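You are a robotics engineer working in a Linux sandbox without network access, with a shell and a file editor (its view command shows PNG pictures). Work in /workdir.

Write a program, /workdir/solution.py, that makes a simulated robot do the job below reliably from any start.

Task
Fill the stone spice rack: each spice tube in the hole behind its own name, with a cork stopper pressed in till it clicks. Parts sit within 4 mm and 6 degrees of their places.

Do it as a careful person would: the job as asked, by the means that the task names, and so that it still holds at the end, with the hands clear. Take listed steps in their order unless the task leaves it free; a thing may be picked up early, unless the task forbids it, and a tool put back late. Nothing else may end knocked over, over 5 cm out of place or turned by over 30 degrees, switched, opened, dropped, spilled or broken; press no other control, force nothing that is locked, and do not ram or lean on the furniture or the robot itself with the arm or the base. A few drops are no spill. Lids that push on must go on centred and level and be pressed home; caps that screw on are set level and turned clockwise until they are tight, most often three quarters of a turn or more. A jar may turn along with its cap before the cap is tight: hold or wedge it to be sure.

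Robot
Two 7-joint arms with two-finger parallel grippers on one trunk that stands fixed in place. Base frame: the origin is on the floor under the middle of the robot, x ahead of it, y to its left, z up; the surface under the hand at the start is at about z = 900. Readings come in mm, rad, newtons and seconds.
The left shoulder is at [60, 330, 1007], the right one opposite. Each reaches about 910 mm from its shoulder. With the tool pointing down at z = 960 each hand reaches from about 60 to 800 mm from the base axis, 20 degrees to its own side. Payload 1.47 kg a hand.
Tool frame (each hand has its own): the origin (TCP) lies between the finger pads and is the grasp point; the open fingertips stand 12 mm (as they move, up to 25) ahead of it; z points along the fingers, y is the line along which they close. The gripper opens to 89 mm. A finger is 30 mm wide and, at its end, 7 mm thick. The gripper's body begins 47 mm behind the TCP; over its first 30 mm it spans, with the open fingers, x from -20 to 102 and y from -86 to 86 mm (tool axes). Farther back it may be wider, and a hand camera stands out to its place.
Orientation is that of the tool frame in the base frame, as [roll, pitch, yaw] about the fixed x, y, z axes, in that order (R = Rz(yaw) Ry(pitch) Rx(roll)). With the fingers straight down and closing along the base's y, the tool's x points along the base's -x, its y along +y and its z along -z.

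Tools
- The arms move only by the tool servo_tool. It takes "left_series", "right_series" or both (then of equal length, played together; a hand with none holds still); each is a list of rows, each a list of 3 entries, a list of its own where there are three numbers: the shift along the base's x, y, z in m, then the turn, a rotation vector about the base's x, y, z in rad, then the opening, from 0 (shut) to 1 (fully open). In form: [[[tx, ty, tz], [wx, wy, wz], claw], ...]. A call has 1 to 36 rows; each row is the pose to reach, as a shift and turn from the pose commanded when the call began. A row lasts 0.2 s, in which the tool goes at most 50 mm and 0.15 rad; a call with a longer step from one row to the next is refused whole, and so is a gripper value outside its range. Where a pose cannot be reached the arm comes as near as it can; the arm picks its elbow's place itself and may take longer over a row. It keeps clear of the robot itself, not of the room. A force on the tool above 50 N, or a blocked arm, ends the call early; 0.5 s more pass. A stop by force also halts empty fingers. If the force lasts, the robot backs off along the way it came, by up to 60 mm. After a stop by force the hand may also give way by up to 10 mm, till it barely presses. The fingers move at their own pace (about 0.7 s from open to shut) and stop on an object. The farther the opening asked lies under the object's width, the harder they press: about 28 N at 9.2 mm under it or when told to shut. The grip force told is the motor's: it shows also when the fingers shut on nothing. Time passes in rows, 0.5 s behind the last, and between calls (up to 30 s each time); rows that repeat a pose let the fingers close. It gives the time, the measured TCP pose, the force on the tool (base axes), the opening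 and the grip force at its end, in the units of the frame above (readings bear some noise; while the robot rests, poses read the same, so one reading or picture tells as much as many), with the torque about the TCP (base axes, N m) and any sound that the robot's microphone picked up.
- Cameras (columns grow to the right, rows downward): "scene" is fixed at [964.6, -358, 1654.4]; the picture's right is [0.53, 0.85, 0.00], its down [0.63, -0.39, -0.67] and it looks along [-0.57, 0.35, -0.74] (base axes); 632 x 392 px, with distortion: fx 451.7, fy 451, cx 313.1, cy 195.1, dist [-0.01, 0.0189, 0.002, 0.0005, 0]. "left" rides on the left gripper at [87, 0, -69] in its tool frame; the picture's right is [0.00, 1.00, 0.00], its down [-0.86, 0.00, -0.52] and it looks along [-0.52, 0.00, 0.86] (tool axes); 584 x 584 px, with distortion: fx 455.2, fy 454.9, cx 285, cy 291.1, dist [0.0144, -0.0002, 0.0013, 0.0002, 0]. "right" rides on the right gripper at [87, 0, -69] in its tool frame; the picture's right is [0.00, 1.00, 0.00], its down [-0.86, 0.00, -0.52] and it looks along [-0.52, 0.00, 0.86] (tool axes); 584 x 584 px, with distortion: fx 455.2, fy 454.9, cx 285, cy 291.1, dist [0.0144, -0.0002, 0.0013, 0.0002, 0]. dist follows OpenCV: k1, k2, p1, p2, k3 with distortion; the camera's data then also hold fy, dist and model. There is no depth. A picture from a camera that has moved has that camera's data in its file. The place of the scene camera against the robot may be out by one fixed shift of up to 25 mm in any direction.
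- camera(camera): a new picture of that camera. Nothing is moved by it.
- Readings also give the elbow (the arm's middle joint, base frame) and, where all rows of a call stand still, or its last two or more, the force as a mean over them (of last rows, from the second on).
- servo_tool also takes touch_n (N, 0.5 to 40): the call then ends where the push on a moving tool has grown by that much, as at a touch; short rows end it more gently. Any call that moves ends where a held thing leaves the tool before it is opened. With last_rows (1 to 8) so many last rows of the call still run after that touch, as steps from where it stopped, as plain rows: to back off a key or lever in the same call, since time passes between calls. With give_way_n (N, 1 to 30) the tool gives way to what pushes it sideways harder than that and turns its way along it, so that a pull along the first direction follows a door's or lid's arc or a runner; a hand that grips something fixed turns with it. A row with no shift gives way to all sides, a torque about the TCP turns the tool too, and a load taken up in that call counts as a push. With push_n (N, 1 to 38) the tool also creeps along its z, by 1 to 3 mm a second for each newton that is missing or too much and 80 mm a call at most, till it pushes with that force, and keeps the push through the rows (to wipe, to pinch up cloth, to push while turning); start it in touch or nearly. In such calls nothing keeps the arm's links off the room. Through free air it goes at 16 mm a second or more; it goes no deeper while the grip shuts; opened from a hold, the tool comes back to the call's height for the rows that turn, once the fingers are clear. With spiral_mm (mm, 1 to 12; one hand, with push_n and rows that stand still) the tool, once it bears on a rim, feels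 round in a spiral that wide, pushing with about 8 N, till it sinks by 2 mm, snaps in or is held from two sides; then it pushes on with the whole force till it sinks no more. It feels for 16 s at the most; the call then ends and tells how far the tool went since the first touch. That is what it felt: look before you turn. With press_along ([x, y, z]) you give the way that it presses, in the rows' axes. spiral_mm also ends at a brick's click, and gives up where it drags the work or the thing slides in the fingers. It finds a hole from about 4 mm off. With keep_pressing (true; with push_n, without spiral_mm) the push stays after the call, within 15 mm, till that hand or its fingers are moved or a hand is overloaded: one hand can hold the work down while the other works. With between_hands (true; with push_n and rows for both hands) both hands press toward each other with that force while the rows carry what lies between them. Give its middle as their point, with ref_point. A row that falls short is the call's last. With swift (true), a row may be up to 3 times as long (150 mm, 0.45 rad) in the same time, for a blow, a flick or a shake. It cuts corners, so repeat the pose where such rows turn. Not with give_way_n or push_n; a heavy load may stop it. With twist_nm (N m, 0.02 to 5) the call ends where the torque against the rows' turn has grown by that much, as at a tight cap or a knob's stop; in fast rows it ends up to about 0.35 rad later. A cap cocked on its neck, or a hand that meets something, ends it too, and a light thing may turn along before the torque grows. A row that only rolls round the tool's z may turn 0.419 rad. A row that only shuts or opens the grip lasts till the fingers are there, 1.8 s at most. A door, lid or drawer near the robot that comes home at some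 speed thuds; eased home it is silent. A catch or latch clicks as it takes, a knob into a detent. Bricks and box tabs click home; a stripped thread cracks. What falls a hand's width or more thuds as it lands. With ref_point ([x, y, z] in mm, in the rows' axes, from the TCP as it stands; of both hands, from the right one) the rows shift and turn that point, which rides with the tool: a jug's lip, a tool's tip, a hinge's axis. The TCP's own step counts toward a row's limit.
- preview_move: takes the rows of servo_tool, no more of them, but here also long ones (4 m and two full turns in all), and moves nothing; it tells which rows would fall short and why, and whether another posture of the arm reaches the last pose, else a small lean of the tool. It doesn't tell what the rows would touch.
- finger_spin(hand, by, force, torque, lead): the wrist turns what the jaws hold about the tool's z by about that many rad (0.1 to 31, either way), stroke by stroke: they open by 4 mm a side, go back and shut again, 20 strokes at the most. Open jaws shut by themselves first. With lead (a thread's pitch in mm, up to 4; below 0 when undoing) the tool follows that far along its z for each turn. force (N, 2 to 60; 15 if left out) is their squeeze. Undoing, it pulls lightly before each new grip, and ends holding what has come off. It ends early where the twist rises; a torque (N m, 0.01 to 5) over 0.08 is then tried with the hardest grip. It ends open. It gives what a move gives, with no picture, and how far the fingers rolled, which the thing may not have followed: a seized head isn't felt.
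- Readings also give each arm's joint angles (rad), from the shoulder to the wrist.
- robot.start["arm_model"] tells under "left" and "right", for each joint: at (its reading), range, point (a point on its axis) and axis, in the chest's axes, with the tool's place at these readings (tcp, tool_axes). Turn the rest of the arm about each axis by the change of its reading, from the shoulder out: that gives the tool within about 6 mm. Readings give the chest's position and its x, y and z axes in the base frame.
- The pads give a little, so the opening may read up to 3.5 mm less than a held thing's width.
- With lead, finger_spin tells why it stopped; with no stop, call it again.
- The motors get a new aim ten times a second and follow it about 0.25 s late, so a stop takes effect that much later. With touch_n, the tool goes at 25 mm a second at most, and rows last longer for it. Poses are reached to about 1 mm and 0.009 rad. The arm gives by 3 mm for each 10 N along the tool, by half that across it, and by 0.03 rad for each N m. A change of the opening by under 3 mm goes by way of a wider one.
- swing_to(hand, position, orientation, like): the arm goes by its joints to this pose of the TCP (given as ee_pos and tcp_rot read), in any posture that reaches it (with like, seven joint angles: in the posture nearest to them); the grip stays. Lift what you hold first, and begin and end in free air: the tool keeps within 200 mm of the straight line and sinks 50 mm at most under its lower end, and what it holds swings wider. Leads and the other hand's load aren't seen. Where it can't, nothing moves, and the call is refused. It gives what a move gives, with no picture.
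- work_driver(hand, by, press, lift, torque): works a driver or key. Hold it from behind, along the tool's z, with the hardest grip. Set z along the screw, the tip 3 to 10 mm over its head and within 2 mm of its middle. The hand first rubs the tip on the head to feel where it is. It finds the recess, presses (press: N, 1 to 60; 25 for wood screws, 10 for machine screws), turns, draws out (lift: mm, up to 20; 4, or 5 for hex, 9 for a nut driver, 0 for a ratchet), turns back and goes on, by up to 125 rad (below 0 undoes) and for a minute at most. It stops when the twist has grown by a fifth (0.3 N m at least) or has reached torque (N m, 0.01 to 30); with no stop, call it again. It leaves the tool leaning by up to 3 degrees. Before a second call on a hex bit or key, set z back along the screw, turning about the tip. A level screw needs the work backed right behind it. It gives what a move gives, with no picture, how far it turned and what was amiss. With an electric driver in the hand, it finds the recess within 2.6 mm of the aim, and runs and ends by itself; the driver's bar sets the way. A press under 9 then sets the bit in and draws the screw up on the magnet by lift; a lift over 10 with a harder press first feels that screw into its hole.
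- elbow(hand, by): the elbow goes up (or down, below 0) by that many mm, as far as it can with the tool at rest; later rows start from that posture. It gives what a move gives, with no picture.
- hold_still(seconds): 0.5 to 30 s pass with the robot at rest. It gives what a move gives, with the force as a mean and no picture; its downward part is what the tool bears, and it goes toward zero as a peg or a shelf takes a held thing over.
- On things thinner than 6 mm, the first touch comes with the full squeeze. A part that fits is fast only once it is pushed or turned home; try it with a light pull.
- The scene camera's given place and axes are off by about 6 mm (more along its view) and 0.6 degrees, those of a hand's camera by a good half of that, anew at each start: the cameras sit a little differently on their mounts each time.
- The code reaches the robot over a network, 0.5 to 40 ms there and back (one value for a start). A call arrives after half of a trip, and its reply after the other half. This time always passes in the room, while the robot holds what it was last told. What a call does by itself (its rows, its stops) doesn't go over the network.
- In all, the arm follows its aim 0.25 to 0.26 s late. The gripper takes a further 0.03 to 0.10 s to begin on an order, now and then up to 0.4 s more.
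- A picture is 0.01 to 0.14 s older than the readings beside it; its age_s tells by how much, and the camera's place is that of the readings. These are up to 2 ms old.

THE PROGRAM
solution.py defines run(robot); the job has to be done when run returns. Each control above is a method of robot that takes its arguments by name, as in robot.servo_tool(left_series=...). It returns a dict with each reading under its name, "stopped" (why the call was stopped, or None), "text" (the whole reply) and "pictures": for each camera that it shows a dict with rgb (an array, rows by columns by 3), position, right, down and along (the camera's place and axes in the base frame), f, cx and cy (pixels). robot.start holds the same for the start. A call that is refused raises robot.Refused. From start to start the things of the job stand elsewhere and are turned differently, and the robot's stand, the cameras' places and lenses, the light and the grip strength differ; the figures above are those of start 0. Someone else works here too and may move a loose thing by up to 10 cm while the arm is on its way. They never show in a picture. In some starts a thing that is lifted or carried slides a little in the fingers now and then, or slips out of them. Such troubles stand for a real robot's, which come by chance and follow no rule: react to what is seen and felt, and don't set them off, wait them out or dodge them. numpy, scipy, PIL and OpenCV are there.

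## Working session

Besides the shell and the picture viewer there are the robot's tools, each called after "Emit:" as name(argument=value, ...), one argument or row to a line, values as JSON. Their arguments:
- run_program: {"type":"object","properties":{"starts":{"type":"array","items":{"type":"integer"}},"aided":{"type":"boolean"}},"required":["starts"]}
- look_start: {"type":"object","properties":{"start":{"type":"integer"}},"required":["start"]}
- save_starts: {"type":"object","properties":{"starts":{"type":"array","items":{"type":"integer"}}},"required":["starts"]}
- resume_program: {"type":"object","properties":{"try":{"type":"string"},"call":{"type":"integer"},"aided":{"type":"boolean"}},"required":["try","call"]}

Start 0 reads:
time_s: 0.0
left_ee_pos: [354.0, 167.1, 1195.0]
left_tcp_rot: [3.142, 0.0, -3.141]
left_ft_force: [-0.3, 0.6, -0.4]
left_wrist_torque: [0.0, 0.02, 0.0]
left_finger_gap: 89.0
left_grasp_force: 0.1
left_joint angles: [0.777, -0.391, -0.188, 1.752, -0.073, 1.773, -2.555]
left_elbow: [23.2, 381.3, 1297.1]
right_ee_pos: [368.3, -133.3, 1159.8]
right_tcp_rot: [3.141, 0.0, -3.142]
right_ft_force: [-0.1, 0.5, -0.4]
right_wrist_torque: [0.0, -0.01, 0.03]
right_finger_gap: 88.8
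right_grasp_force: 0.2
right_joint angles: [1.044, -0.36, -0.358, 1.817, -0.124, 1.663, -2.447]
right_elbow: [45.9, -387.0, 1297.4]
chest position: [-0.2, 0.1, 1007.0]
chest axes: [[1.0, 0.0, 0.0], [0.0, 1.0, 0.0], [0.0, 0.0, 1.0]]
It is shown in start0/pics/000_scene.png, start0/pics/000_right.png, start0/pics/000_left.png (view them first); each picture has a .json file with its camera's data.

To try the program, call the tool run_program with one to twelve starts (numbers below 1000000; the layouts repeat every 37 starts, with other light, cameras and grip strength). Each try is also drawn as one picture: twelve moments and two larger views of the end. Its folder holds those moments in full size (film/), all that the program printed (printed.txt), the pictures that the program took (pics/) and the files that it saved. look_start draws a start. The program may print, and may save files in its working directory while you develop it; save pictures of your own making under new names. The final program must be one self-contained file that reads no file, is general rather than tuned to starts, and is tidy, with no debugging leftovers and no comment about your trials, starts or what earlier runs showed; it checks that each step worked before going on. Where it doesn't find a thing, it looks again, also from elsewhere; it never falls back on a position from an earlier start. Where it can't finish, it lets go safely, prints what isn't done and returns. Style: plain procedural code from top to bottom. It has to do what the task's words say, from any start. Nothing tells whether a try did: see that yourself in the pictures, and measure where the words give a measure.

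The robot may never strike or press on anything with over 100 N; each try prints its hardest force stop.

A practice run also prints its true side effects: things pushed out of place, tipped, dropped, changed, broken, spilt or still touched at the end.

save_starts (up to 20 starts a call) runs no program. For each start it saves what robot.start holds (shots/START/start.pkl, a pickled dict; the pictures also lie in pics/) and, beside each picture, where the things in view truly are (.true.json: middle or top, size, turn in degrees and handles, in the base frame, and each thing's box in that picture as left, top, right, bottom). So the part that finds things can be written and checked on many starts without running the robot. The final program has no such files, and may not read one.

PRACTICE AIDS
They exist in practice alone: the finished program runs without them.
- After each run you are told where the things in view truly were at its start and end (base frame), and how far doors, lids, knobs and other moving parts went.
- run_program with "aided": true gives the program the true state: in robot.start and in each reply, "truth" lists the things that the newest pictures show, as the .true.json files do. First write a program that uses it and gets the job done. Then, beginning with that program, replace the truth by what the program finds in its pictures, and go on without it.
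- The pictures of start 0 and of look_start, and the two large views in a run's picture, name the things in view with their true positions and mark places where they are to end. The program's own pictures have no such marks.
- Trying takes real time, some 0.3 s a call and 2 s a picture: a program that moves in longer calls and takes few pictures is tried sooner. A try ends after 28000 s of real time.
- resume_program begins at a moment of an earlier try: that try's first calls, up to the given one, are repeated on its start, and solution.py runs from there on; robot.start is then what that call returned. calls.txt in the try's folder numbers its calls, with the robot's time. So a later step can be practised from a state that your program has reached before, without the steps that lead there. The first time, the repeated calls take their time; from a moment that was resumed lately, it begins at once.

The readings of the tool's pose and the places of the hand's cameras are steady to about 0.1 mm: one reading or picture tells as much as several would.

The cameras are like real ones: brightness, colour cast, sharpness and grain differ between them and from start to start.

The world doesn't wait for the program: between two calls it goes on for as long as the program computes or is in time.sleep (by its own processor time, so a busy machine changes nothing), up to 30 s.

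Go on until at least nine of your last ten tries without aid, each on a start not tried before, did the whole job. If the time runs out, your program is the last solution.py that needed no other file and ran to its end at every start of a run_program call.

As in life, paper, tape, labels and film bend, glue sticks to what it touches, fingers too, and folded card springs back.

```bash
cd /workdir; ls -laR . | head -60; cat start0/pics/*.json; nproc; python3 -c "import cv2,scipy,numpy;print(cv2.__version__,scipy.__version__,numpy.__version__)"
```

```text
.:
total 16
drwxr-xr-x  4 agent agent 4096 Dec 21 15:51 .
drwxr-xr-x 22 root  root  4096 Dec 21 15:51 ..
drwxr-xr-x  2 agent agent 4096 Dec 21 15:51 pics
drwxr-xr-x  3 agent agent 4096 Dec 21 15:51 start0

./pics:
total 8
drwxr-xr-x 2 agent agent 4096 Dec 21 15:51 .
drwxr-xr-x 4 agent agent 4096 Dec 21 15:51 ..

./start0:
total 12
drwxr-xr-x 3 agent agent 4096 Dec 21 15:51 .
drwxr-xr-x 4 agent agent 4096 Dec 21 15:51 ..
drwxr-xr-x 2 agent agent 4096 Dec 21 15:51 pics

./start0/pics:
total 1184
drwxr-xr-x 2 agent agent   4096 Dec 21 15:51 .
drwxr-xr-x 3 agent agent   4096 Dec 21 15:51 ..
-rw-r--r-- 1 agent agent    271 Jan  1  1970 000_left.json
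-rw-r--r-- 1 agent agent 438576 Jan  1  1970 000_left.png
-rw-r--r-- 1 agent agent    270 Jan  1  1970 000_right.json
-rw-r--r-- 1 agent agent 388860 Jan  1  1970 000_right.png
-rw-r--r-- 1 agent agent    270 Jan  1  1970 000_scene.json
-rw-r--r-- 1 agent agent 359090 Jan  1  1970 000_scene.png
{"position": [267.3, 167.3, 1265.0], "right": [-0.0005, 1.0, 0.0002], "down": [0.8557, 0.0003, 0.5174], "along": [0.5174, 0.0005, -0.8557], "f": 455.2, "cx": 285.0, "cy": 291.1, "fy": 454.9, "dist": [0.0144, -0.0002, 0.0013, 0.0002, 0], "model": "radial", "age_s": 0.083}{"position": [281.2, -133.6, 1229.3], "right": [-0.0, 1.0, -0.0002], "down": [0.8552, 0.0002, 0.5182], "along": [0.5182, -0.0002, -0.8552], "f": 455.2, "cx": 285.0, "cy": 291.1, "fy": 454.9, "dist": [0.0144, -0.0002, 0.0013, 0.0002, 0], "model": "radial", "age_s": 0.08}{"position": [964.6, -358.0, 1654.4], "right": [0.5259, 0.8506, 0.0], "down": [0.628, -0.3883, -0.6744], "along": [-0.5737, 0.3547, -0.7383], "f": 451.7, "cx": 313.1, "cy": 195.1, "fy": 451.0, "dist": [-0.01, 0.0189, 0.002, 0.0005, 0], "model": "radial", "age_s": 0.099}2
4.12.0 1.16.1 2.3.5
```

View /workdir/start0/pics/000_scene.png

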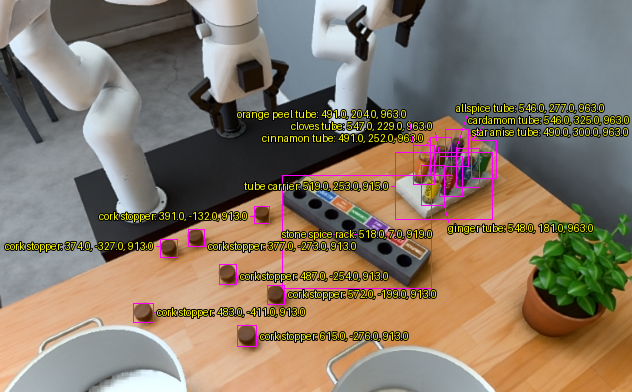

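View /workdir/start0/pics/000_right.png

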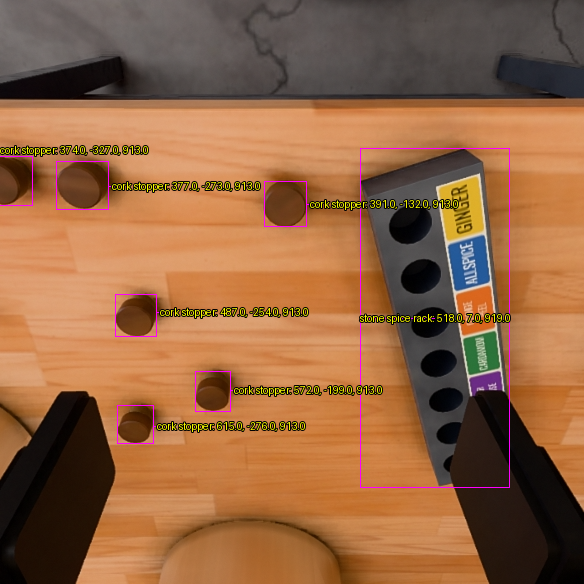

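View /workdir/start0/pics/000_left.png

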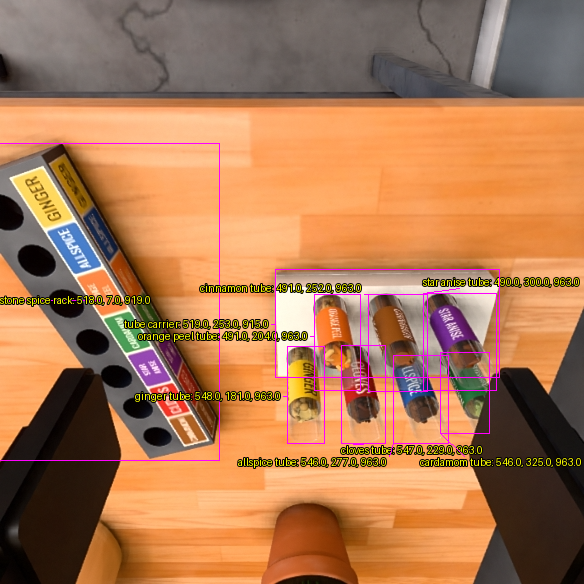

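Emit:
save_starts(
  starts=[0,1,2,3,4,5,6,7,8,9,10,11,12,13,14,15,16,17,18,19],
)

```text
shots/0: start.pkl, pics/000_scene.true.json, pics/000_right.true.json, pics/000_left.true.json
shots/1: start.pkl, pics/000_scene.true.json, pics/000_right.true.json, pics/000_left.true.json
shots/2: start.pkl, pics/000_scene.true.json, pics/000_right.true.json, pics/000_left.true.json
shots/3: start.pkl, pics/000_scene.true.json, pics/000_right.true.json, pics/000_left.true.json
shots/4: start.pkl, pics/000_scene.true.json, pics/000_right.true.json, pics/000_left.true.json
shots/5: start.pkl, pics/000_scene.true.json, pics/000_right.true.json, pics/000_left.true.json
shots/6: start.pkl, pics/000_scene.true.json, pics/000_right.true.json, pics/000_left.true.json
shots/7: start.pkl, pics/000_scene.true.json, pics/000_right.true.json, pics/000_left.true.json
shots/8: start.pkl, pics/000_scene.true.json, pics/000_right.true.json, pics/000_left.true.json
shots/9: start.pkl, pics/000_scene.true.json, pics/000_right.true.json, pics/000_left.true.json
shots/10: start.pkl, pics/000_scene.true.json, pics/000_right.true.json, pics/000_left.true.json
shots/11: start.pkl, pics/000_scene.true.json, pics/000_right.true.json, pics/000_left.true.json
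shots/12: start.pkl, pics/000_scene.true.json, pics/000_right.true.json, pics/000_left.true.json
shots/13: start.pkl, pics/000_scene.true.json, pics/000_right.true.json, pics/000_left.true.json
shots/14: start.pkl, pics/000_scene.true.json, pics/000_right.true.json, pics/000_left.true.json
shots/15: start.pkl, pics/000_scene.true.json, pics/000_right.true.json, pics/000_left.true.json
shots/16: start.pkl, pics/000_scene.true.json, pics/000_right.true.json, pics/000_left.true.json
shots/17: start.pkl, pics/000_scene.true.json, pics/000_right.true.json, pics/000_left.true.json
shots/18: start.pkl, pics/000_scene.true.json, pics/000_right.true.json, pics/000_left.true.json
shots/19: start.pkl, pics/000_scene.true.json, pics/000_right.true.json, pics/000_left.true.json
```

Emit:
save_starts(
  starts=[20,21,22,23,24,25,26,27,28,29,30,31,32,33,34,35,36],
)

```text
shots/20: start.pkl, pics/000_scene.true.json, pics/000_right.true.json, pics/000_left.true.json
shots/21: start.pkl, pics/000_scene.true.json, pics/000_right.true.json, pics/000_left.true.json
shots/22: start.pkl, pics/000_scene.true.json, pics/000_right.true.json, pics/000_left.true.json
shots/23: start.pkl, pics/000_scene.true.json, pics/000_right.true.json, pics/000_left.true.json
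shots/24: start.pkl, pics/000_scene.true.json, pics/000_right.true.json, pics/000_left.true.json
shots/25: start.pkl, pics/000_scene.true.json, pics/000_right.true.json, pics/000_left.true.json
shots/26: start.pkl, pics/000_scene.true.json, pics/000_right.true.json, pics/000_left.true.json
shots/27: start.pkl, pics/000_scene.true.json, pics/000_right.true.json, pics/000_left.true.json
shots/28: start.pkl, pics/000_scene.true.json, pics/000_right.true.json, pics/000_left.true.json
shots/29: start.pkl, pics/000_scene.true.json, pics/000_right.true.json, pics/000_left.true.json
shots/30: start.pkl, pics/000_scene.true.json, pics/000_right.true.json, pics/000_left.true.json
shots/31: start.pkl, pics/000_scene.true.json, pics/000_right.true.json, pics/000_left.true.json
shots/32: start.pkl, pics/000_scene.true.json, pics/000_right.true.json, pics/000_left.true.json
shots/33: start.pkl, pics/000_scene.true.json, pics/000_right.true.json, pics/000_left.true.json
shots/34: start.pkl, pics/000_scene.true.json, pics/000_right.true.json, pics/000_left.true.json
shots/35: start.pkl, pics/000_scene.true.json, pics/000_right.true.json, pics/000_left.true.json
shots/36: start.pkl, pics/000_scene.true.json, pics/000_right.true.json, pics/000_left.true.json
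```

```bash
cd /workdir; ls shots/0 shots/0/pics; cat shots/0/pics/000_scene.true.json; python3 -c "
import pickle
d=pickle.load(open('shots/0/start.pkl','rb'))
for k,v in d.items():
    if k=='pictures':
        for c,p in v.items(): print(c,{a:(b if a!='rgb' else b.shape) for a,b in p.items()})
    else: print(k,repr(v))
"
```

```text
shots/0:
pics
start.pkl

shots/0/pics:
000_left.json
000_left.png
000_left.true.json
000_right.json
000_right.png
000_right.true.json
000_scene.json
000_scene.png
000_scene.true.json
{"time_s": 0.0, "things": [{"name": "stone spice rack", "centre": [518.0, 7.0, 919.0], "size": [315.0, 75.0, 38.0], "yaw": -162.0, "tilt": 0, "foot_top_z": [900.0, 938.0], "box": [282, 175, 431, 288]}, {"name": "cinnamon tube", "centre": [491.0, 252.0, 963.0], "size": [27.0, 27.0, 110.0], "yaw": -114.0, "tilt": 0, "foot_top_z": [908.0, 1018.0], "box": [430, 137, 451, 175]}, {"name": "cloves tube", "centre": [547.0, 229.0, 963.0], "size": [27.0, 27.0, 110.0], "yaw": -89.0, "tilt": 0, "foot_top_z": [908.0, 1018.0], "box": [439, 156, 462, 196]}, {"name": "star anise tube", "centre": [490.0, 300.0, 963.0], "size": [27.0, 27.0, 110.0], "yaw": -64.0, "tilt": 0, "foot_top_z": [908.0, 1018.0], "box": [445, 129, 468, 166]}, {"name": "cardamom tube", "centre": [546.0, 325.0, 963.0], "size": [27.0, 27.0, 110.0], "yaw": -114.0, "tilt": 0, "foot_top_z": [908.0, 1018.0], "box": [471, 140, 496, 178]}, {"name": "orange peel tube", "centre": [491.0, 204.0, 963.0], "size": [27.0, 27.0, 110.0], "yaw": -89.0, "tilt": 0, "foot_top_z": [908.0, 1018.0], "box": [413, 145, 434, 184]}, {"name": "allspice tube", "centre": [546.0, 277.0, 963.0], "size": [27.0, 27.0, 110.0], "yaw": -64.0, "tilt": 0, "foot_top_z": [908.0, 1018.0], "box": [456, 148, 479, 187]}, {"name": "ginger tube", "centre":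 [548.0, 181.0, 963.0], "size": [27.0, 27.0, 110.0], "yaw": -114.0, "tilt": 0, "foot_top_z": [908.0, 1018.0], "box": [421, 165, 444, 205]}, {"name": "cork stopper", "centre": [391.0, -132.0, 913.0], "size": [30.0, 30.0, 27.0], "yaw": -53.0, "tilt": 0, "foot_top_z": [900.0, 927.0], "box": [254, 206, 269, 223]}, {"name": "cork stopper", "centre": [377.0, -273.0, 913.0], "size": [30.0, 30.0, 27.0], "yaw": -99.0, "tilt": 0, "foot_top_z": [900.0, 927.0], "box": [188, 229, 204, 246]}, {"name": "cork stopper", "centre": [483.0, -411.0, 913.0], "size": [30.0, 30.0, 27.0], "yaw": -56.0, "tilt": 0, "foot_top_z": [900.0, 927.0], "box": [133, 303, 153, 322]}, {"name": "cork stopper", "centre": [487.0, -254.0, 913.0], "size": [30.0, 30.0, 27.0], "yaw": -78.0, "tilt": 0, "foot_top_z": [900.0, 927.0], "box": [219, 264, 236, 284]}, {"name": "cork stopper", "centre": [374.0, -327.0, 913.0], "size": [30.0, 30.0, 27.0], "yaw": -109.0, "tilt": 0, "foot_top_z": [900.0, 927.0], "box": [160, 239, 177, 257]}, {"name": "cork stopper", "centre": [572.0, -199.0, 913.0], "size": [30.0, 30.0, 27.0], "yaw": -69.0, "tilt": 0, "foot_top_z": [900.0, 927.0], "box": [267, 285, 284, 304]}, {"name": "cork stopper", "centre": [615.0, -276.0, 913.0], "size": [30.0, 30.0, 27.0], "yaw": -114.0, "tilt": 0, "foot_top_z": [900.0, 927.0], "box": [237, 325, 256, 346]}, {"name": "tube carrier", "centre": [519.0, 253.0, 915.0], "size": [190.0, 100.0, 30.0], "yaw": -89.0, "tilt": 0, "foot_top_z": [900.0, 930.0], "box": [395, 152, 492, 219]}]}stopped None
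text 'time_s: 0.0\nleft_ee_pos: [354.0, 167.1, 1195.0]\nleft_tcp_rot: [3.142, 0.0, -3.141]\nleft_ft_force: [-0.3, 0.6, -0.4]\nleft_wrist_torque: [0.0, 0.02, 0.0]\nleft_finger_gap: 89.0\nleft_grasp_force: 0.1\nleft_joint angles: [0.777, -0.391, -0.188, 1.752, -0.073, 1.773, -2.555]\nleft_elbow: [23.2, 381.3, 1297.1]\nright_ee_pos: [368.3, -133.3, 1159.8]\nright_tcp_rot: [3.141, 0.0, -3.142]\nright_ft_force: [-0.1, 0.5, -0.4]\nright_wrist_torque: [0.0, -0.01, 0.03]\nright_finger_gap: 88.8\nright_grasp_force: 0.2\nright_joint angles: [1.044, -0.36, -0.358, 1.817, -0.124, 1.663, -2.447]\nright_elbow: [45.9, -387.0, 1297.4]\nchest position: [-0.2, 0.1, 1007.0]\nchest axes: [[1.0, 0.0, 0.0], [0.0, 1.0, 0.0], [0.0, 0.0, 1.0]]'
time_s 0.0
left_ee_pos [354.0, 167.1, 1195.0]
left_tcp_rot [3.142, 0.0, -3.141]
left_ft_force [-0.3, 0.6, -0.4]
left_wrist_torque [0.0, 0.02, 0.0]
left_finger_gap 89.0
left_grasp_force 0.1
left_joint angles [0.777, -0.391, -0.188, 1.752, -0.073, 1.773, -2.555]
left_elbow [23.2, 381.3, 1297.1]
right_ee_pos [368.3, -133.3, 1159.8]
right_tcp_rot [3.141, 0.0, -3.142]
right_ft_force [-0.1, 0.5, -0.4]
right_wrist_torque [0.0, -0.01, 0.03]
right_finger_gap 88.8
right_grasp_force 0.2
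right_joint angles [1.044, -0.36, -0.358, 1.817, -0.124, 1.663, -2.447]
right_elbow [45.9, -387.0, 1297.4]
chest position [-0.2, 0.1, 1007.0]
chest axes [[1.0, 0.0, 0.0], [0.0, 1.0, 0.0], [0.0, 0.0, 1.0]]
scene {'position': array([ 964.6, -358. , 1654.4]), 'right': array([0.5259, 0.8506, 0.    ]), 'down': array([ 0.628 , -0.3883, -0.6744]), 'along': array([-0.5737,  0.3547, -0.7383]), 'f': 451.7, 'cx': 313.1, 'cy': 195.1, 'fy': 451.0, 'dist': array([-0.01  ,  0.0189,  0.002 ,  0.0005,  0.    ]), 'model': 'radial', 'age_s': 0.099, 'rgb': (392, 632, 3)}
right {'position': array([ 281.2, -133.6, 1229.3]), 'right': array([-0.e+00,  1.e+00, -2.e-04]), 'down': array([8.552e-01, 2.000e-04, 5.182e-01]), 'along': array([ 5.182e-01, -2.000e-04, -8.552e-01]), 'f': 455.2, 'cx': 285.0, 'cy': 291.1, 'fy': 454.9, 'dist': array([ 0.0144, -0.0002,  0.0013,  0.0002,  0.    ]), 'model': 'radial', 'age_s': 0.08, 'rgb': (584, 584, 3)}
left {'position': array([ 267.3,  167.3, 1265. ]), 'right': array([-5.e-04,  1.e+00,  2.e-04]), 'down': array([8.557e-01, 3.000e-04, 5.174e-01]), 'along': array([ 5.174e-01,  5.000e-04, -8.557e-01]), 'f': 455.2, 'cx': 285.0, 'cy': 291.1, 'fy': 454.9, 'dist': array([ 0.0144, -0.0002,  0.0013,  0.0002,  0.    ]), 'model': 'radial', 'age_s': 0.083, 'rgb': (584, 584, 3)}
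arm_model {'left': {'at': [0.7765, -0.39078, -0.18867, 1.75266, -0.07295, 1.77291, -2.55446], 'range': [[-3.05433, 3.05433], [-2.02458, 2.05949], [-3.05433, 3.05433], [-0.05236, 3.15905], [-3.05433, 3.05433], [-1.65806, 3.10669], [-3.05433, 3.05433]], 'point': [[60.0, 330.0, 0.0], [60.0, 330.0, 0.0], [-19.6, 408.2, 270.9], [21.3, 381.8, 290.6], [290.9, 209.2, 435.0], [290.9, 209.2, 435.0], [354.1, 167.1, 338.0]], 'axis': [[0.0, 0.0, -1.0], [0.7008, 0.7134, 0.0], [0.2717, -0.2669, -0.9246], [0.5647, 0.8222, -0.0714], [-0.8156, 0.5427, -0.2008], [0.554, 0.8325, 0.0], [0.0001, 0.0, 1.0]], 'slides': [False, False, False, False, False, False, False], 'tcp': [354.1, 167.1, 188.2], 'tool_axes': [[-1.0, 0.0001, 0.0001], [0.0001, 1.0, 0.0], [-0.0001, 0.0, -1.0]]}, 'right': {'at': [1.04283, -0.35936, -0.35727, 1.81654, -0.12462, 1.6626, -2.44625], 'range': [[-3.05433, 3.05433], [-2.02458, 2.05949], [-3.05433, 3.05433], [-0.05236, 3.15905], [-3.05433, 3.05433], [-1.65806, 3.10669], [-3.05433, 3.05433]], 'point': [[60.0, -330.0, 0.0], [60.0, -330.0, 0.0], [8.1, -419.0, 274.3], [47.2, -388.5, 291.6], [309.7, -181.9, 399.6], [309.7, -181.9, 399.6], [368.2, -133.2, 302.6]], 'axis': [[0.0, 0.0, 1.0], [-0.8639, 0.5037, 0.0], [-0.1771, -0.3038, 0.9361], [-0.6444, 0.7547, 0.123], [0.7646, 0.6379, 0.0918], [-0.6406, 0.7679, -0.0007], [0.0006, -0.0004, -1.0]], 'slides': [False, False, False, False, False, False, False], 'tcp': [368.3, -133.3, 152.8], 'tool_axes': [[-1.0, 0.0002, -0.0006], [0.0002, 1.0, -0.0004], [0.0006, -0.0004, -1.0]]}}
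```

```bash
cd /workdir; mkdir -p dev; cat > dev/mont.py <<'E'
import pickle,cv2,numpy as np,json
for cam in ['scene','left','right']:
    for g in range(0,37,12):
        ims=[]
        for s in range(g,min(g+12,37)):
            d=pickle.load(open(f'shots/{s}/start.pkl','rb'))
            im=d['pictures'][cam]['rgb'][:,:,::-1].copy()
            cv2.putText(im,str(s),(5,25),0,1,(0,255,255),2)
            ims.append(im)
        while len(ims)<12: ims.append(ims[0]*0)
        n=3 if cam=='scene' else 4
        cv2.imwrite(f'dev/m_{cam}_{g}.jpg',np.vstack([np.hstack(ims[i:i+n]) for i in range(0,12,n)]))
for s in range(37):
    d=pickle.load(open(f'shots/{s}/start.pkl','rb'))
    T={}
    th=[]
    for cam in ['scene','left','right']:
        for t in json.load(open(f'shots/{s}/pics/000_{cam}.true.json'))['things']:
            k=(t['name'],tuple(t['centre']))
            if k not in T: T[k]=t
    th=list(T.values())
    r=[t for t in th if 'rack' in t['name']][0]; c=[t for t in th if 'carrier' in t['name']][0]
    ck=np.array([t['centre'] for t in th if 'cork' in t['name']])
    tb=[t for t in th if t['name'].endswith('tube')]
    print(s,'rack',r['centre'],r['size'],r['yaw'],'car',c['centre'],c['size'],c['yaw'],'ck',len(ck),ck.min(0),ck.max(0),[t['size'] for t in th if 'cork' in t['name']][0],len(tb),tb[0]['size'],set(t['name'] for t in th if not any(w in t['name'] for w in ['rack','tube','cork'])))
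    print('    ',sorted(t['name'][:-5] for t in tb), d['left_ee_pos'],d['right_ee_pos'])
E
python3 dev/mont.py
```

```text
0 rack [518.0, 7.0, 919.0] [315.0, 75.0, 38.0] -162.0 car [519.0, 253.0, 915.0] [190.0, 100.0, 30.0] -89.0 ck 7 [ 374. -411.  913.] [ 615. -132.  913.] [30.0, 30.0, 27.0] 7 [27.0, 27.0, 110.0] set()
     ['allspice', 'cardamom', 'cinnamon', 'cloves', 'ginger', 'orange peel', 'star anise'] [354.0, 167.1, 1195.0] [368.3, -133.3, 1159.8]
1 rack [625.0, 15.0, 919.0] [315.0, 75.0, 38.0] 32.0 car [554.0, 368.0, 915.0] [190.0, 100.0, 30.0] -66.0 ck 7 [ 474. -295.  913.] [ 726. -150.  913.] [30.0, 30.0, 27.0] 7 [27.0, 27.0, 110.0] set()
     ['allspice', 'cardamom', 'cinnamon', 'cloves', 'ginger', 'orange peel', 'star anise'] [352.0, 171.3, 1231.7] [367.9, -134.3, 1175.7]
2 rack [652.0, -58.0, 919.0] [315.0, 75.0, 38.0] -42.0 car [659.0, 225.0, 915.0] [190.0, 100.0, 30.0] -71.0 ck 7 [ 471. -443.  913.] [ 744. -246.  913.] [30.0, 30.0, 27.0] 7 [27.0, 27.0, 110.0] set()
     ['allspice', 'cardamom', 'cinnamon', 'cloves', 'ginger', 'orange peel', 'star anise'] [377.5, 103.9, 1197.3] [343.6, -187.4, 1174.4]
3 rack [619.0, 90.0, 919.0] [315.0, 75.0, 38.0] 14.0 car [533.0, 402.0, 915.0] [190.0, 100.0, 30.0] -99.0 ck 7 [ 478. -216.  913.] [717. -67. 913.] [30.0, 30.0, 27.0] 7 [27.0, 27.0, 110.0] set()
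     ['allspice', 'cardamom', 'cinnamon', 'cloves', 'ginger', 'orange peel', 'star anise'] [289.3, 658.3, 1186.2] [387.4, -55.9, 1246.6]
4 rack [546.0, -72.0, 919.0] [315.0, 75.0, 38.0] 18.0 car [442.0, 126.0, 915.0] [190.0, 100.0, 30.0] -88.0 ck 7 [ 373. -499.  913.] [ 574. -283.  913.] [30.0, 30.0, 27.0] 7 [27.0, 27.0, 110.0] set()
     ['allspice', 'cardamom', 'cinnamon', 'cloves', 'ginger', 'orange peel', 'star anise'] [458.3, 64.9, 1187.7] [337.2, -199.0, 1160.0]Traceback (most recent call last):
  File "/workdir/dev/mont.py", line 22, in <module>
    r=[t for t in th if 'rack' in t['name']][0]; c=[t for t in th if 'carrier' in t['name']][0]
                                                   ~~~~~~~~~~~~~~~~~~~~~~~~~~~~~~~~~~~~~~~~~^^^
IndexError: list index out of range
```

View /workdir/dev/m_scene_0.jpg

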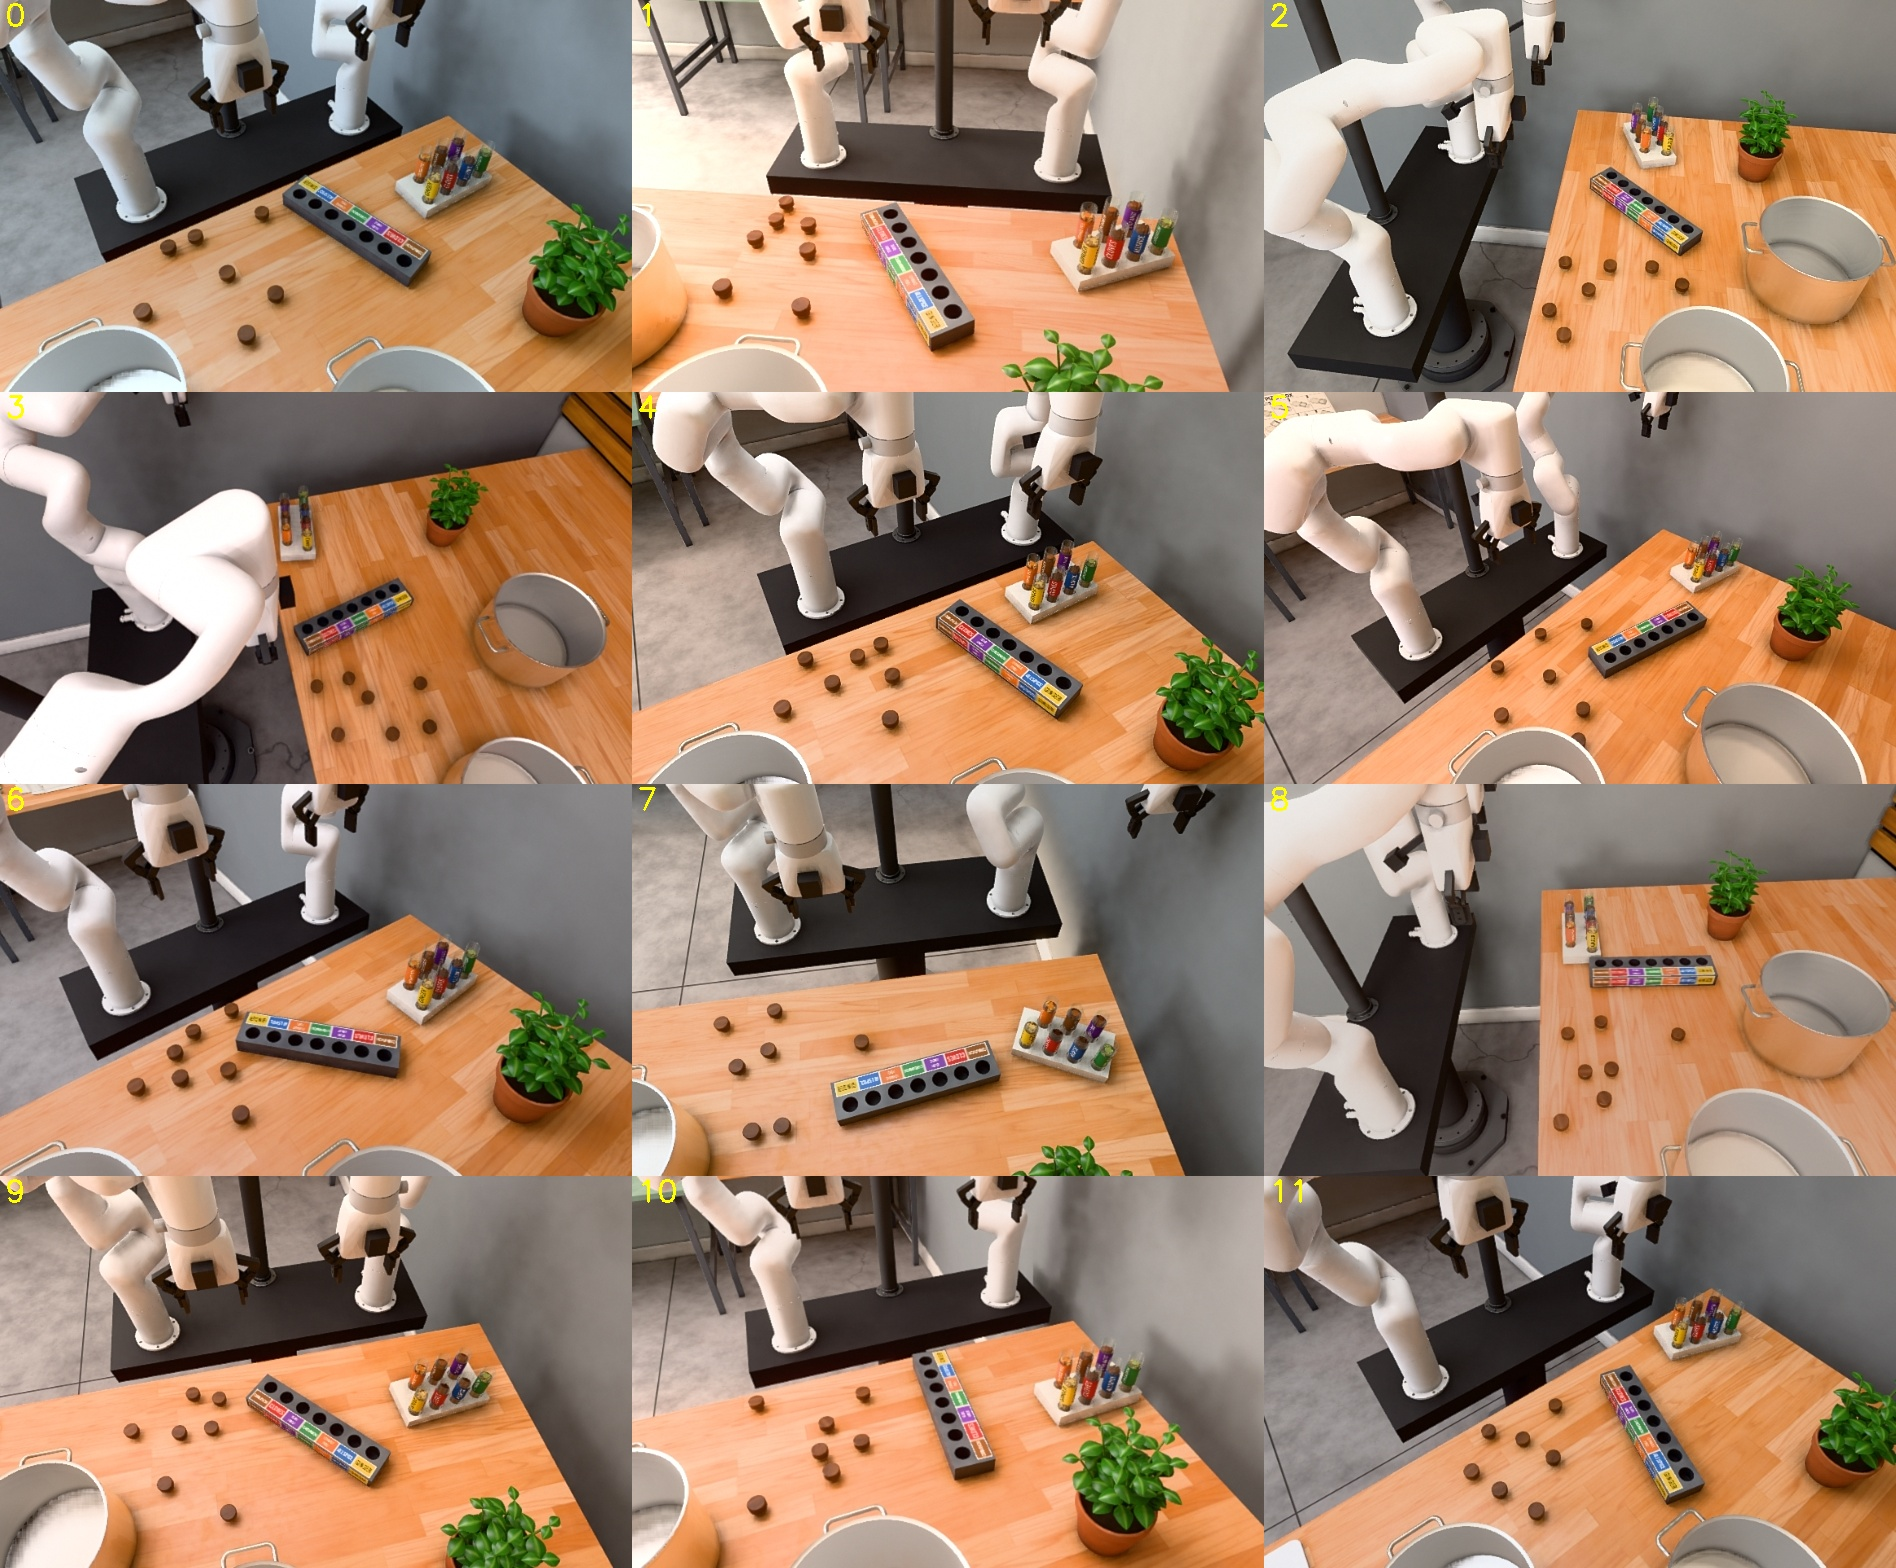

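```bash
cd /workdir; cat > dev/tr.py <<'E'
import pickle,cv2,numpy as np,json
def truth(s):
    T={}
    for cam in ['scene','left','right']:
        for t in json.load(open(f'/workdir/shots/{s}/pics/000_{cam}.true.json'))['things']:
            k=(t['name'],tuple(t['centre']))
            if k not in T: T[k]=t
    return list(T.values())
def start(s): return pickle.load(open(f'/workdir/shots/{s}/start.pkl','rb'))
if __name__=='__main__':
  for s in range(37):
    d=start(s); th=truth(s)
    r=[t for t in th if 'rack' in t['name']][0]; c=([t for t in th if 'carrier' in t['name']] or [dict(centre=0,yaw=0)])[0]
    ck=np.array([t['centre'] for t in th if 'cork' in t['name']])
    tb=[t for t in th if t['name'].endswith('tube')]
    print(s,'rack',r['centre'],r['yaw'],'car',c['centre'],c['yaw'],'ck',len(ck),ck.min(0)[:2],ck.max(0)[:2],len(tb),set(t['name'] for t in th if not any(w in t['name'] for w in ['rack','tube','cork'])),d['left_ee_pos'],d['right_ee_pos'],d['pictures']['scene']['position'])
E
python3 dev/tr.py
```

```text
0 rack [518.0, 7.0, 919.0] -162.0 car [519.0, 253.0, 915.0] -89.0 ck 7 [ 374. -411.] [ 615. -132.] 7 set() [354.0, 167.1, 1195.0] [368.3, -133.3, 1159.8] [ 964.6 -358.  1654.4]
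1 rack [625.0, 15.0, 919.0] 32.0 car [554.0, 368.0, 915.0] -66.0 ck 7 [ 474. -295.] [ 726. -150.] 7 set() [352.0, 171.3, 1231.7] [367.9, -134.3, 1175.7] [1234.6  132.9 1600.3]
2 rack [652.0, -58.0, 919.0] -42.0 car [659.0, 225.0, 915.0] -71.0 ck 7 [ 471. -443.] [ 744. -246.] 7 set() [377.5, 103.9, 1197.3] [343.6, -187.4, 1174.4] [ 605.9 -997.5 1837.9]
3 rack [619.0, 90.0, 919.0] 14.0 car [533.0, 402.0, 915.0] -99.0 ck 7 [ 478. -216.] [717. -67.] 7 set() [289.3, 658.3, 1186.2] [387.4, -55.9, 1246.6] [ 399.1 -340.4 1834.8]
4 rack [546.0, -72.0, 919.0] 18.0 car [442.0, 126.0, 915.0] -88.0 ck 7 [ 373. -499.] [ 574. -283.] 7 set() [458.3, 64.9, 1187.7] [337.2, -199.0, 1160.0] [1000.7 -459.2 1707.3]
5 rack [631.0, 27.0, 919.0] -108.0 car 0 0 ck 7 [ 419. -356.] [674. -46.] 7 set() [258.4, 546.8, 1211.9] [360.5, -152.2, 1163.8] [ 875.  -523.  1643.2]
6 rack [595.0, -76.0, 919.0] -138.0 car [618.0, 226.0, 915.0] -86.0 ck 7 [ 416. -401.] [ 637. -173.] 7 set() [374.1, 115.3, 1220.2] [345.5, -184.1, 1203.3] [ 993.9 -387.9 1628.7]
7 rack [635.0, -4.0, 919.0] -82.0 car 0 0 ck 7 [ 436. -385.] [ 684. -103.] 7 set() [273.1, 532.1, 1169.9] [368.4, -133.1, 1150.0] [ 978.6  -17.5 1839.7]
8 rack [713.0, -72.0, 919.0] -2.0 car [541.0, 82.0, 915.0] -91.0 ck 7 [ 474. -462.] [ 736. -229.] 7 set() [315.1, 57.7, 1252.6] [328.7, -212.9, 1247.7] [ 491.1 -808.8 1667.5]
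9 rack [532.0, 34.0, 919.0] 42.0 car [508.0, 317.0, 915.0] -85.0 ck 7 [ 397. -343.] [ 669. -157.] 7 set() [357.4, 160.1, 1178.1] [374.7, -114.0, 1181.5] [ 913.3  -58.1 1772. ]
10 rack [623.0, -51.0, 919.0] 177.0 car [676.0, 232.0, 915.0] -88.0 ck 7 [ 481. -425.] [ 725. -205.] 7 set() [364.1, 144.3, 1172.7] [330.1, -210.6, 1195.9] [1223.8 -270.  1624.6]
11 rack [619.0, -35.0, 919.0] -15.0 car [491.0, 260.0, 915.0] -108.0 ck 7 [ 425. -375.] [ 627. -154.] 7 set() [371.8, 123.4, 1171.3] [339.5, -195.2, 1256.1] [ 913.9 -442.1 1705.8]
12 rack [572.0, -7.0, 919.0] -174.0 car [543.0, 170.0, 915.0] -62.0 ck 7 [ 433. -356.] [ 721. -127.] 7 set() [356.5, 161.8, 1219.9] [357.1, -160.9, 1195.8] [ 817.   452.3 1607.8]
13 rack [616.0, -17.0, 919.0] -23.0 car [540.0, 254.0, 915.0] -64.0 ck 7 [ 515. -442.] [ 749. -157.] 7 set() [376.4, 107.7, 1177.0] [355.4, -164.3, 1175.7] [1033.1 -276.5 1754.6]
14 rack [625.0, 39.0, 919.0] -24.0 car [558.0, 381.0, 915.0] -97.0 ck 7 [ 426. -311.] [ 646. -113.] 7 set() [345.7, 184.1, 1242.4] [303.6, -101.9, 1250.0] [1065.3 -290.5 1668.3]
15 rack [683.0, 90.0, 919.0] 168.0 car 0 0 ck 7 [ 565. -297.] [731. -45.] 7 set() [239.7, 562.6, 1192.4] [378.0, -101.8, 1158.7] [ 689.2 -448.2 1854.6]
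16 rack [669.0, 78.0, 919.0] 177.0 car 0 0 ck 7 [ 580. -339.] [740. -64.] 7 set() [249.6, 554.2, 1172.1] [313.0, -68.7, 1252.4] [ 782.4 -597.1 1713.1]
17 rack [560.0, 32.0, 919.0] -70.0 car [468.0, 358.0, 915.0] -97.0 ck 7 [ 423. -288.] [692. -81.] 7 set() [401.4, 230.8, 1162.5] [311.2, -75.4, 1243.6] [1365.2  368.4 1899.4]
18 rack [591.0, 61.0, 919.0] -136.0 car [473.0, 318.0, 915.0] -102.0 ck 7 [ 414. -284.] [ 613. -111.] 7 set() [353.7, 168.1, 1188.5] [433.7, -330.0, 1188.7] [ 985.4  247.6 1675.9]
19 rack [595.0, -8.0, 919.0] -90.0 car [518.0, 308.0, 915.0] -76.0 ck 7 [ 383. -355.] [ 618. -208.] 7 set() [365.9, 139.8, 1221.5] [376.8, -106.2, 1222.5] [ 352.5 -710.5 1576.8]
20 rack [609.0, 59.0, 919.0] -50.0 car 0 0 ck 7 [ 477. -258.] [ 718. -120.] 7 set() [354.4, 166.2, 1259.0] [380.1, -92.9, 1205.8] [ 969.8 -251.8 1713. ]
21 rack [676.0, -134.0, 919.0] 22.0 car [526.0, 85.0, 915.0] -103.0 ck 7 [ 523. -494.] [ 707. -281.] 7 set() [315.5, 55.8, 1226.0] [336.5, -200.1, 1237.6] [ 994.2 -479.6 1786.4]
22 rack [687.0, -69.0, 919.0] -136.0 car [622.0, 242.0, 915.0] -68.0 ck 7 [ 490. -418.] [ 725. -252.] 7 set() [357.4, 160.1, 1181.7] [363.9, -144.2, 1155.9] [1127.7 -468.9 1511.4]
23 rack [730.0, 3.0, 919.0] -117.0 car 0 0 ck 7 [ 565. -402.] [ 763. -188.] 7 {'last board on the long bench'} [337.0, 199.5, 1248.9] [362.5, -592.4, 1161.3] [1029.9 -785.4 1600.5]
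24 rack [635.0, -89.0, 919.0] 144.0 car [587.0, 167.0, 915.0] -89.0 ck 7 [ 473. -455.] [ 735. -283.] 7 set() [371.5, 123.8, 1231.1] [317.4, -229.2, 1175.4] [1111.9 -345.8 1630.2]
25 rack [614.0, -69.0, 919.0] 29.0 car [549.0, 206.0, 915.0] -112.0 ck 7 [ 443. -419.] [ 730. -247.] 7 set() [375.7, 110.1, 1225.7] [362.4, -148.0, 1164.5] [ 772.7  399.8 1719.1]
26 rack [523.0, 116.0, 919.0] 158.0 car [585.0, 363.0, 915.0] -103.0 ck 7 [ 363. -209.] [610. -44.] 7 set() [326.0, 216.5, 1239.7] [317.6, -41.9, 1246.8] [1047.8   24.  1597.7]
27 rack [660.0, -10.0, 919.0] -3.0 car [646.0, 249.0, 915.0] -123.0 ck 7 [ 501. -452.] [ 670. -176.] 7 set() [372.8, 119.9, 1237.9] [369.6, -129.2, 1194.7] [1038.2 -546.  1647.7]
28 rack [616.0, 22.0, 919.0] 25.0 car 0 0 ck 7 [ 480. -348.] [ 697. -163.] 7 set() [256.3, 548.5, 1244.9] [371.3, -124.8, 1177.5] [ 966.9 -281.7 1862.7]
29 rack [658.0, -38.0, 919.0] -179.0 car [508.0, 236.0, 915.0] -98.0 ck 7 [ 485. -390.] [ 624. -189.] 7 set() [372.4, 120.6, 1186.6] [350.8, -173.8, 1239.7] [1131.2 -334.4 1659.3]
30 rack [595.0, -158.0, 919.0] 178.0 car [550.0, 254.0, 915.0] -56.0 ck 7 [ 415. -429.] [ 694. -248.] 7 set() [296.3, 504.3, 1158.9] [354.4, -167.0, 1253.7] [ 837.5 -890.8 1911. ]
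31 rack [550.0, -78.0, 919.0] -91.0 car [502.0, 249.0, 915.0] -114.0 ck 7 [ 381. -455.] [ 623. -215.] 7 set() [377.7, 103.3, 1178.6] [353.0, -169.8, 1153.1] [1057.5 -326.2 1562.6]
32 rack [584.0, -36.0, 919.0] -94.0 car [528.0, 279.0, 915.0] -99.0 ck 7 [ 451. -392.] [ 667. -141.] 7 set() [364.0, 144.0, 1232.7] [366.2, -138.1, 1244.6] [ 744.2  428.  1738.8]
33 rack [680.0, -121.0, 919.0] -91.0 car [674.0, 185.0, 915.0] -114.0 ck 7 [ 525. -492.] [ 776. -189.] 7 set() [378.2, 100.1, 1220.0] [329.6, -211.5, 1156.4] [1104.9  359.8 1505.5]
34 rack [557.0, -78.0, 919.0] -103.0 car [548.0, 229.0, 915.0] -59.0 ck 7 [ 418. -454.] [ 730. -176.] 7 set() [382.3, 85.1, 1201.3] [334.7, -203.3, 1225.7] [ 902.8  448.  1609.5]
35 rack [710.0, -82.0, 919.0] -86.0 car [583.0, 181.0, 915.0] -94.0 ck 7 [ 518. -473.] [ 798. -172.] 7 set() [370.9, 125.5, 1207.7] [324.7, -218.5, 1172.1] [ 558.1  396.3 1796.2]
36 rack [667.0, 14.0, 919.0] 179.0 car [556.0, 252.0, 915.0] -94.0 ck 7 [ 444. -326.] [ 659. -156.] 7 set() [402.9, 227.8, 1167.4] [309.3, -83.6, 1258.7] [1114.9 -240.4 1625.4]
```

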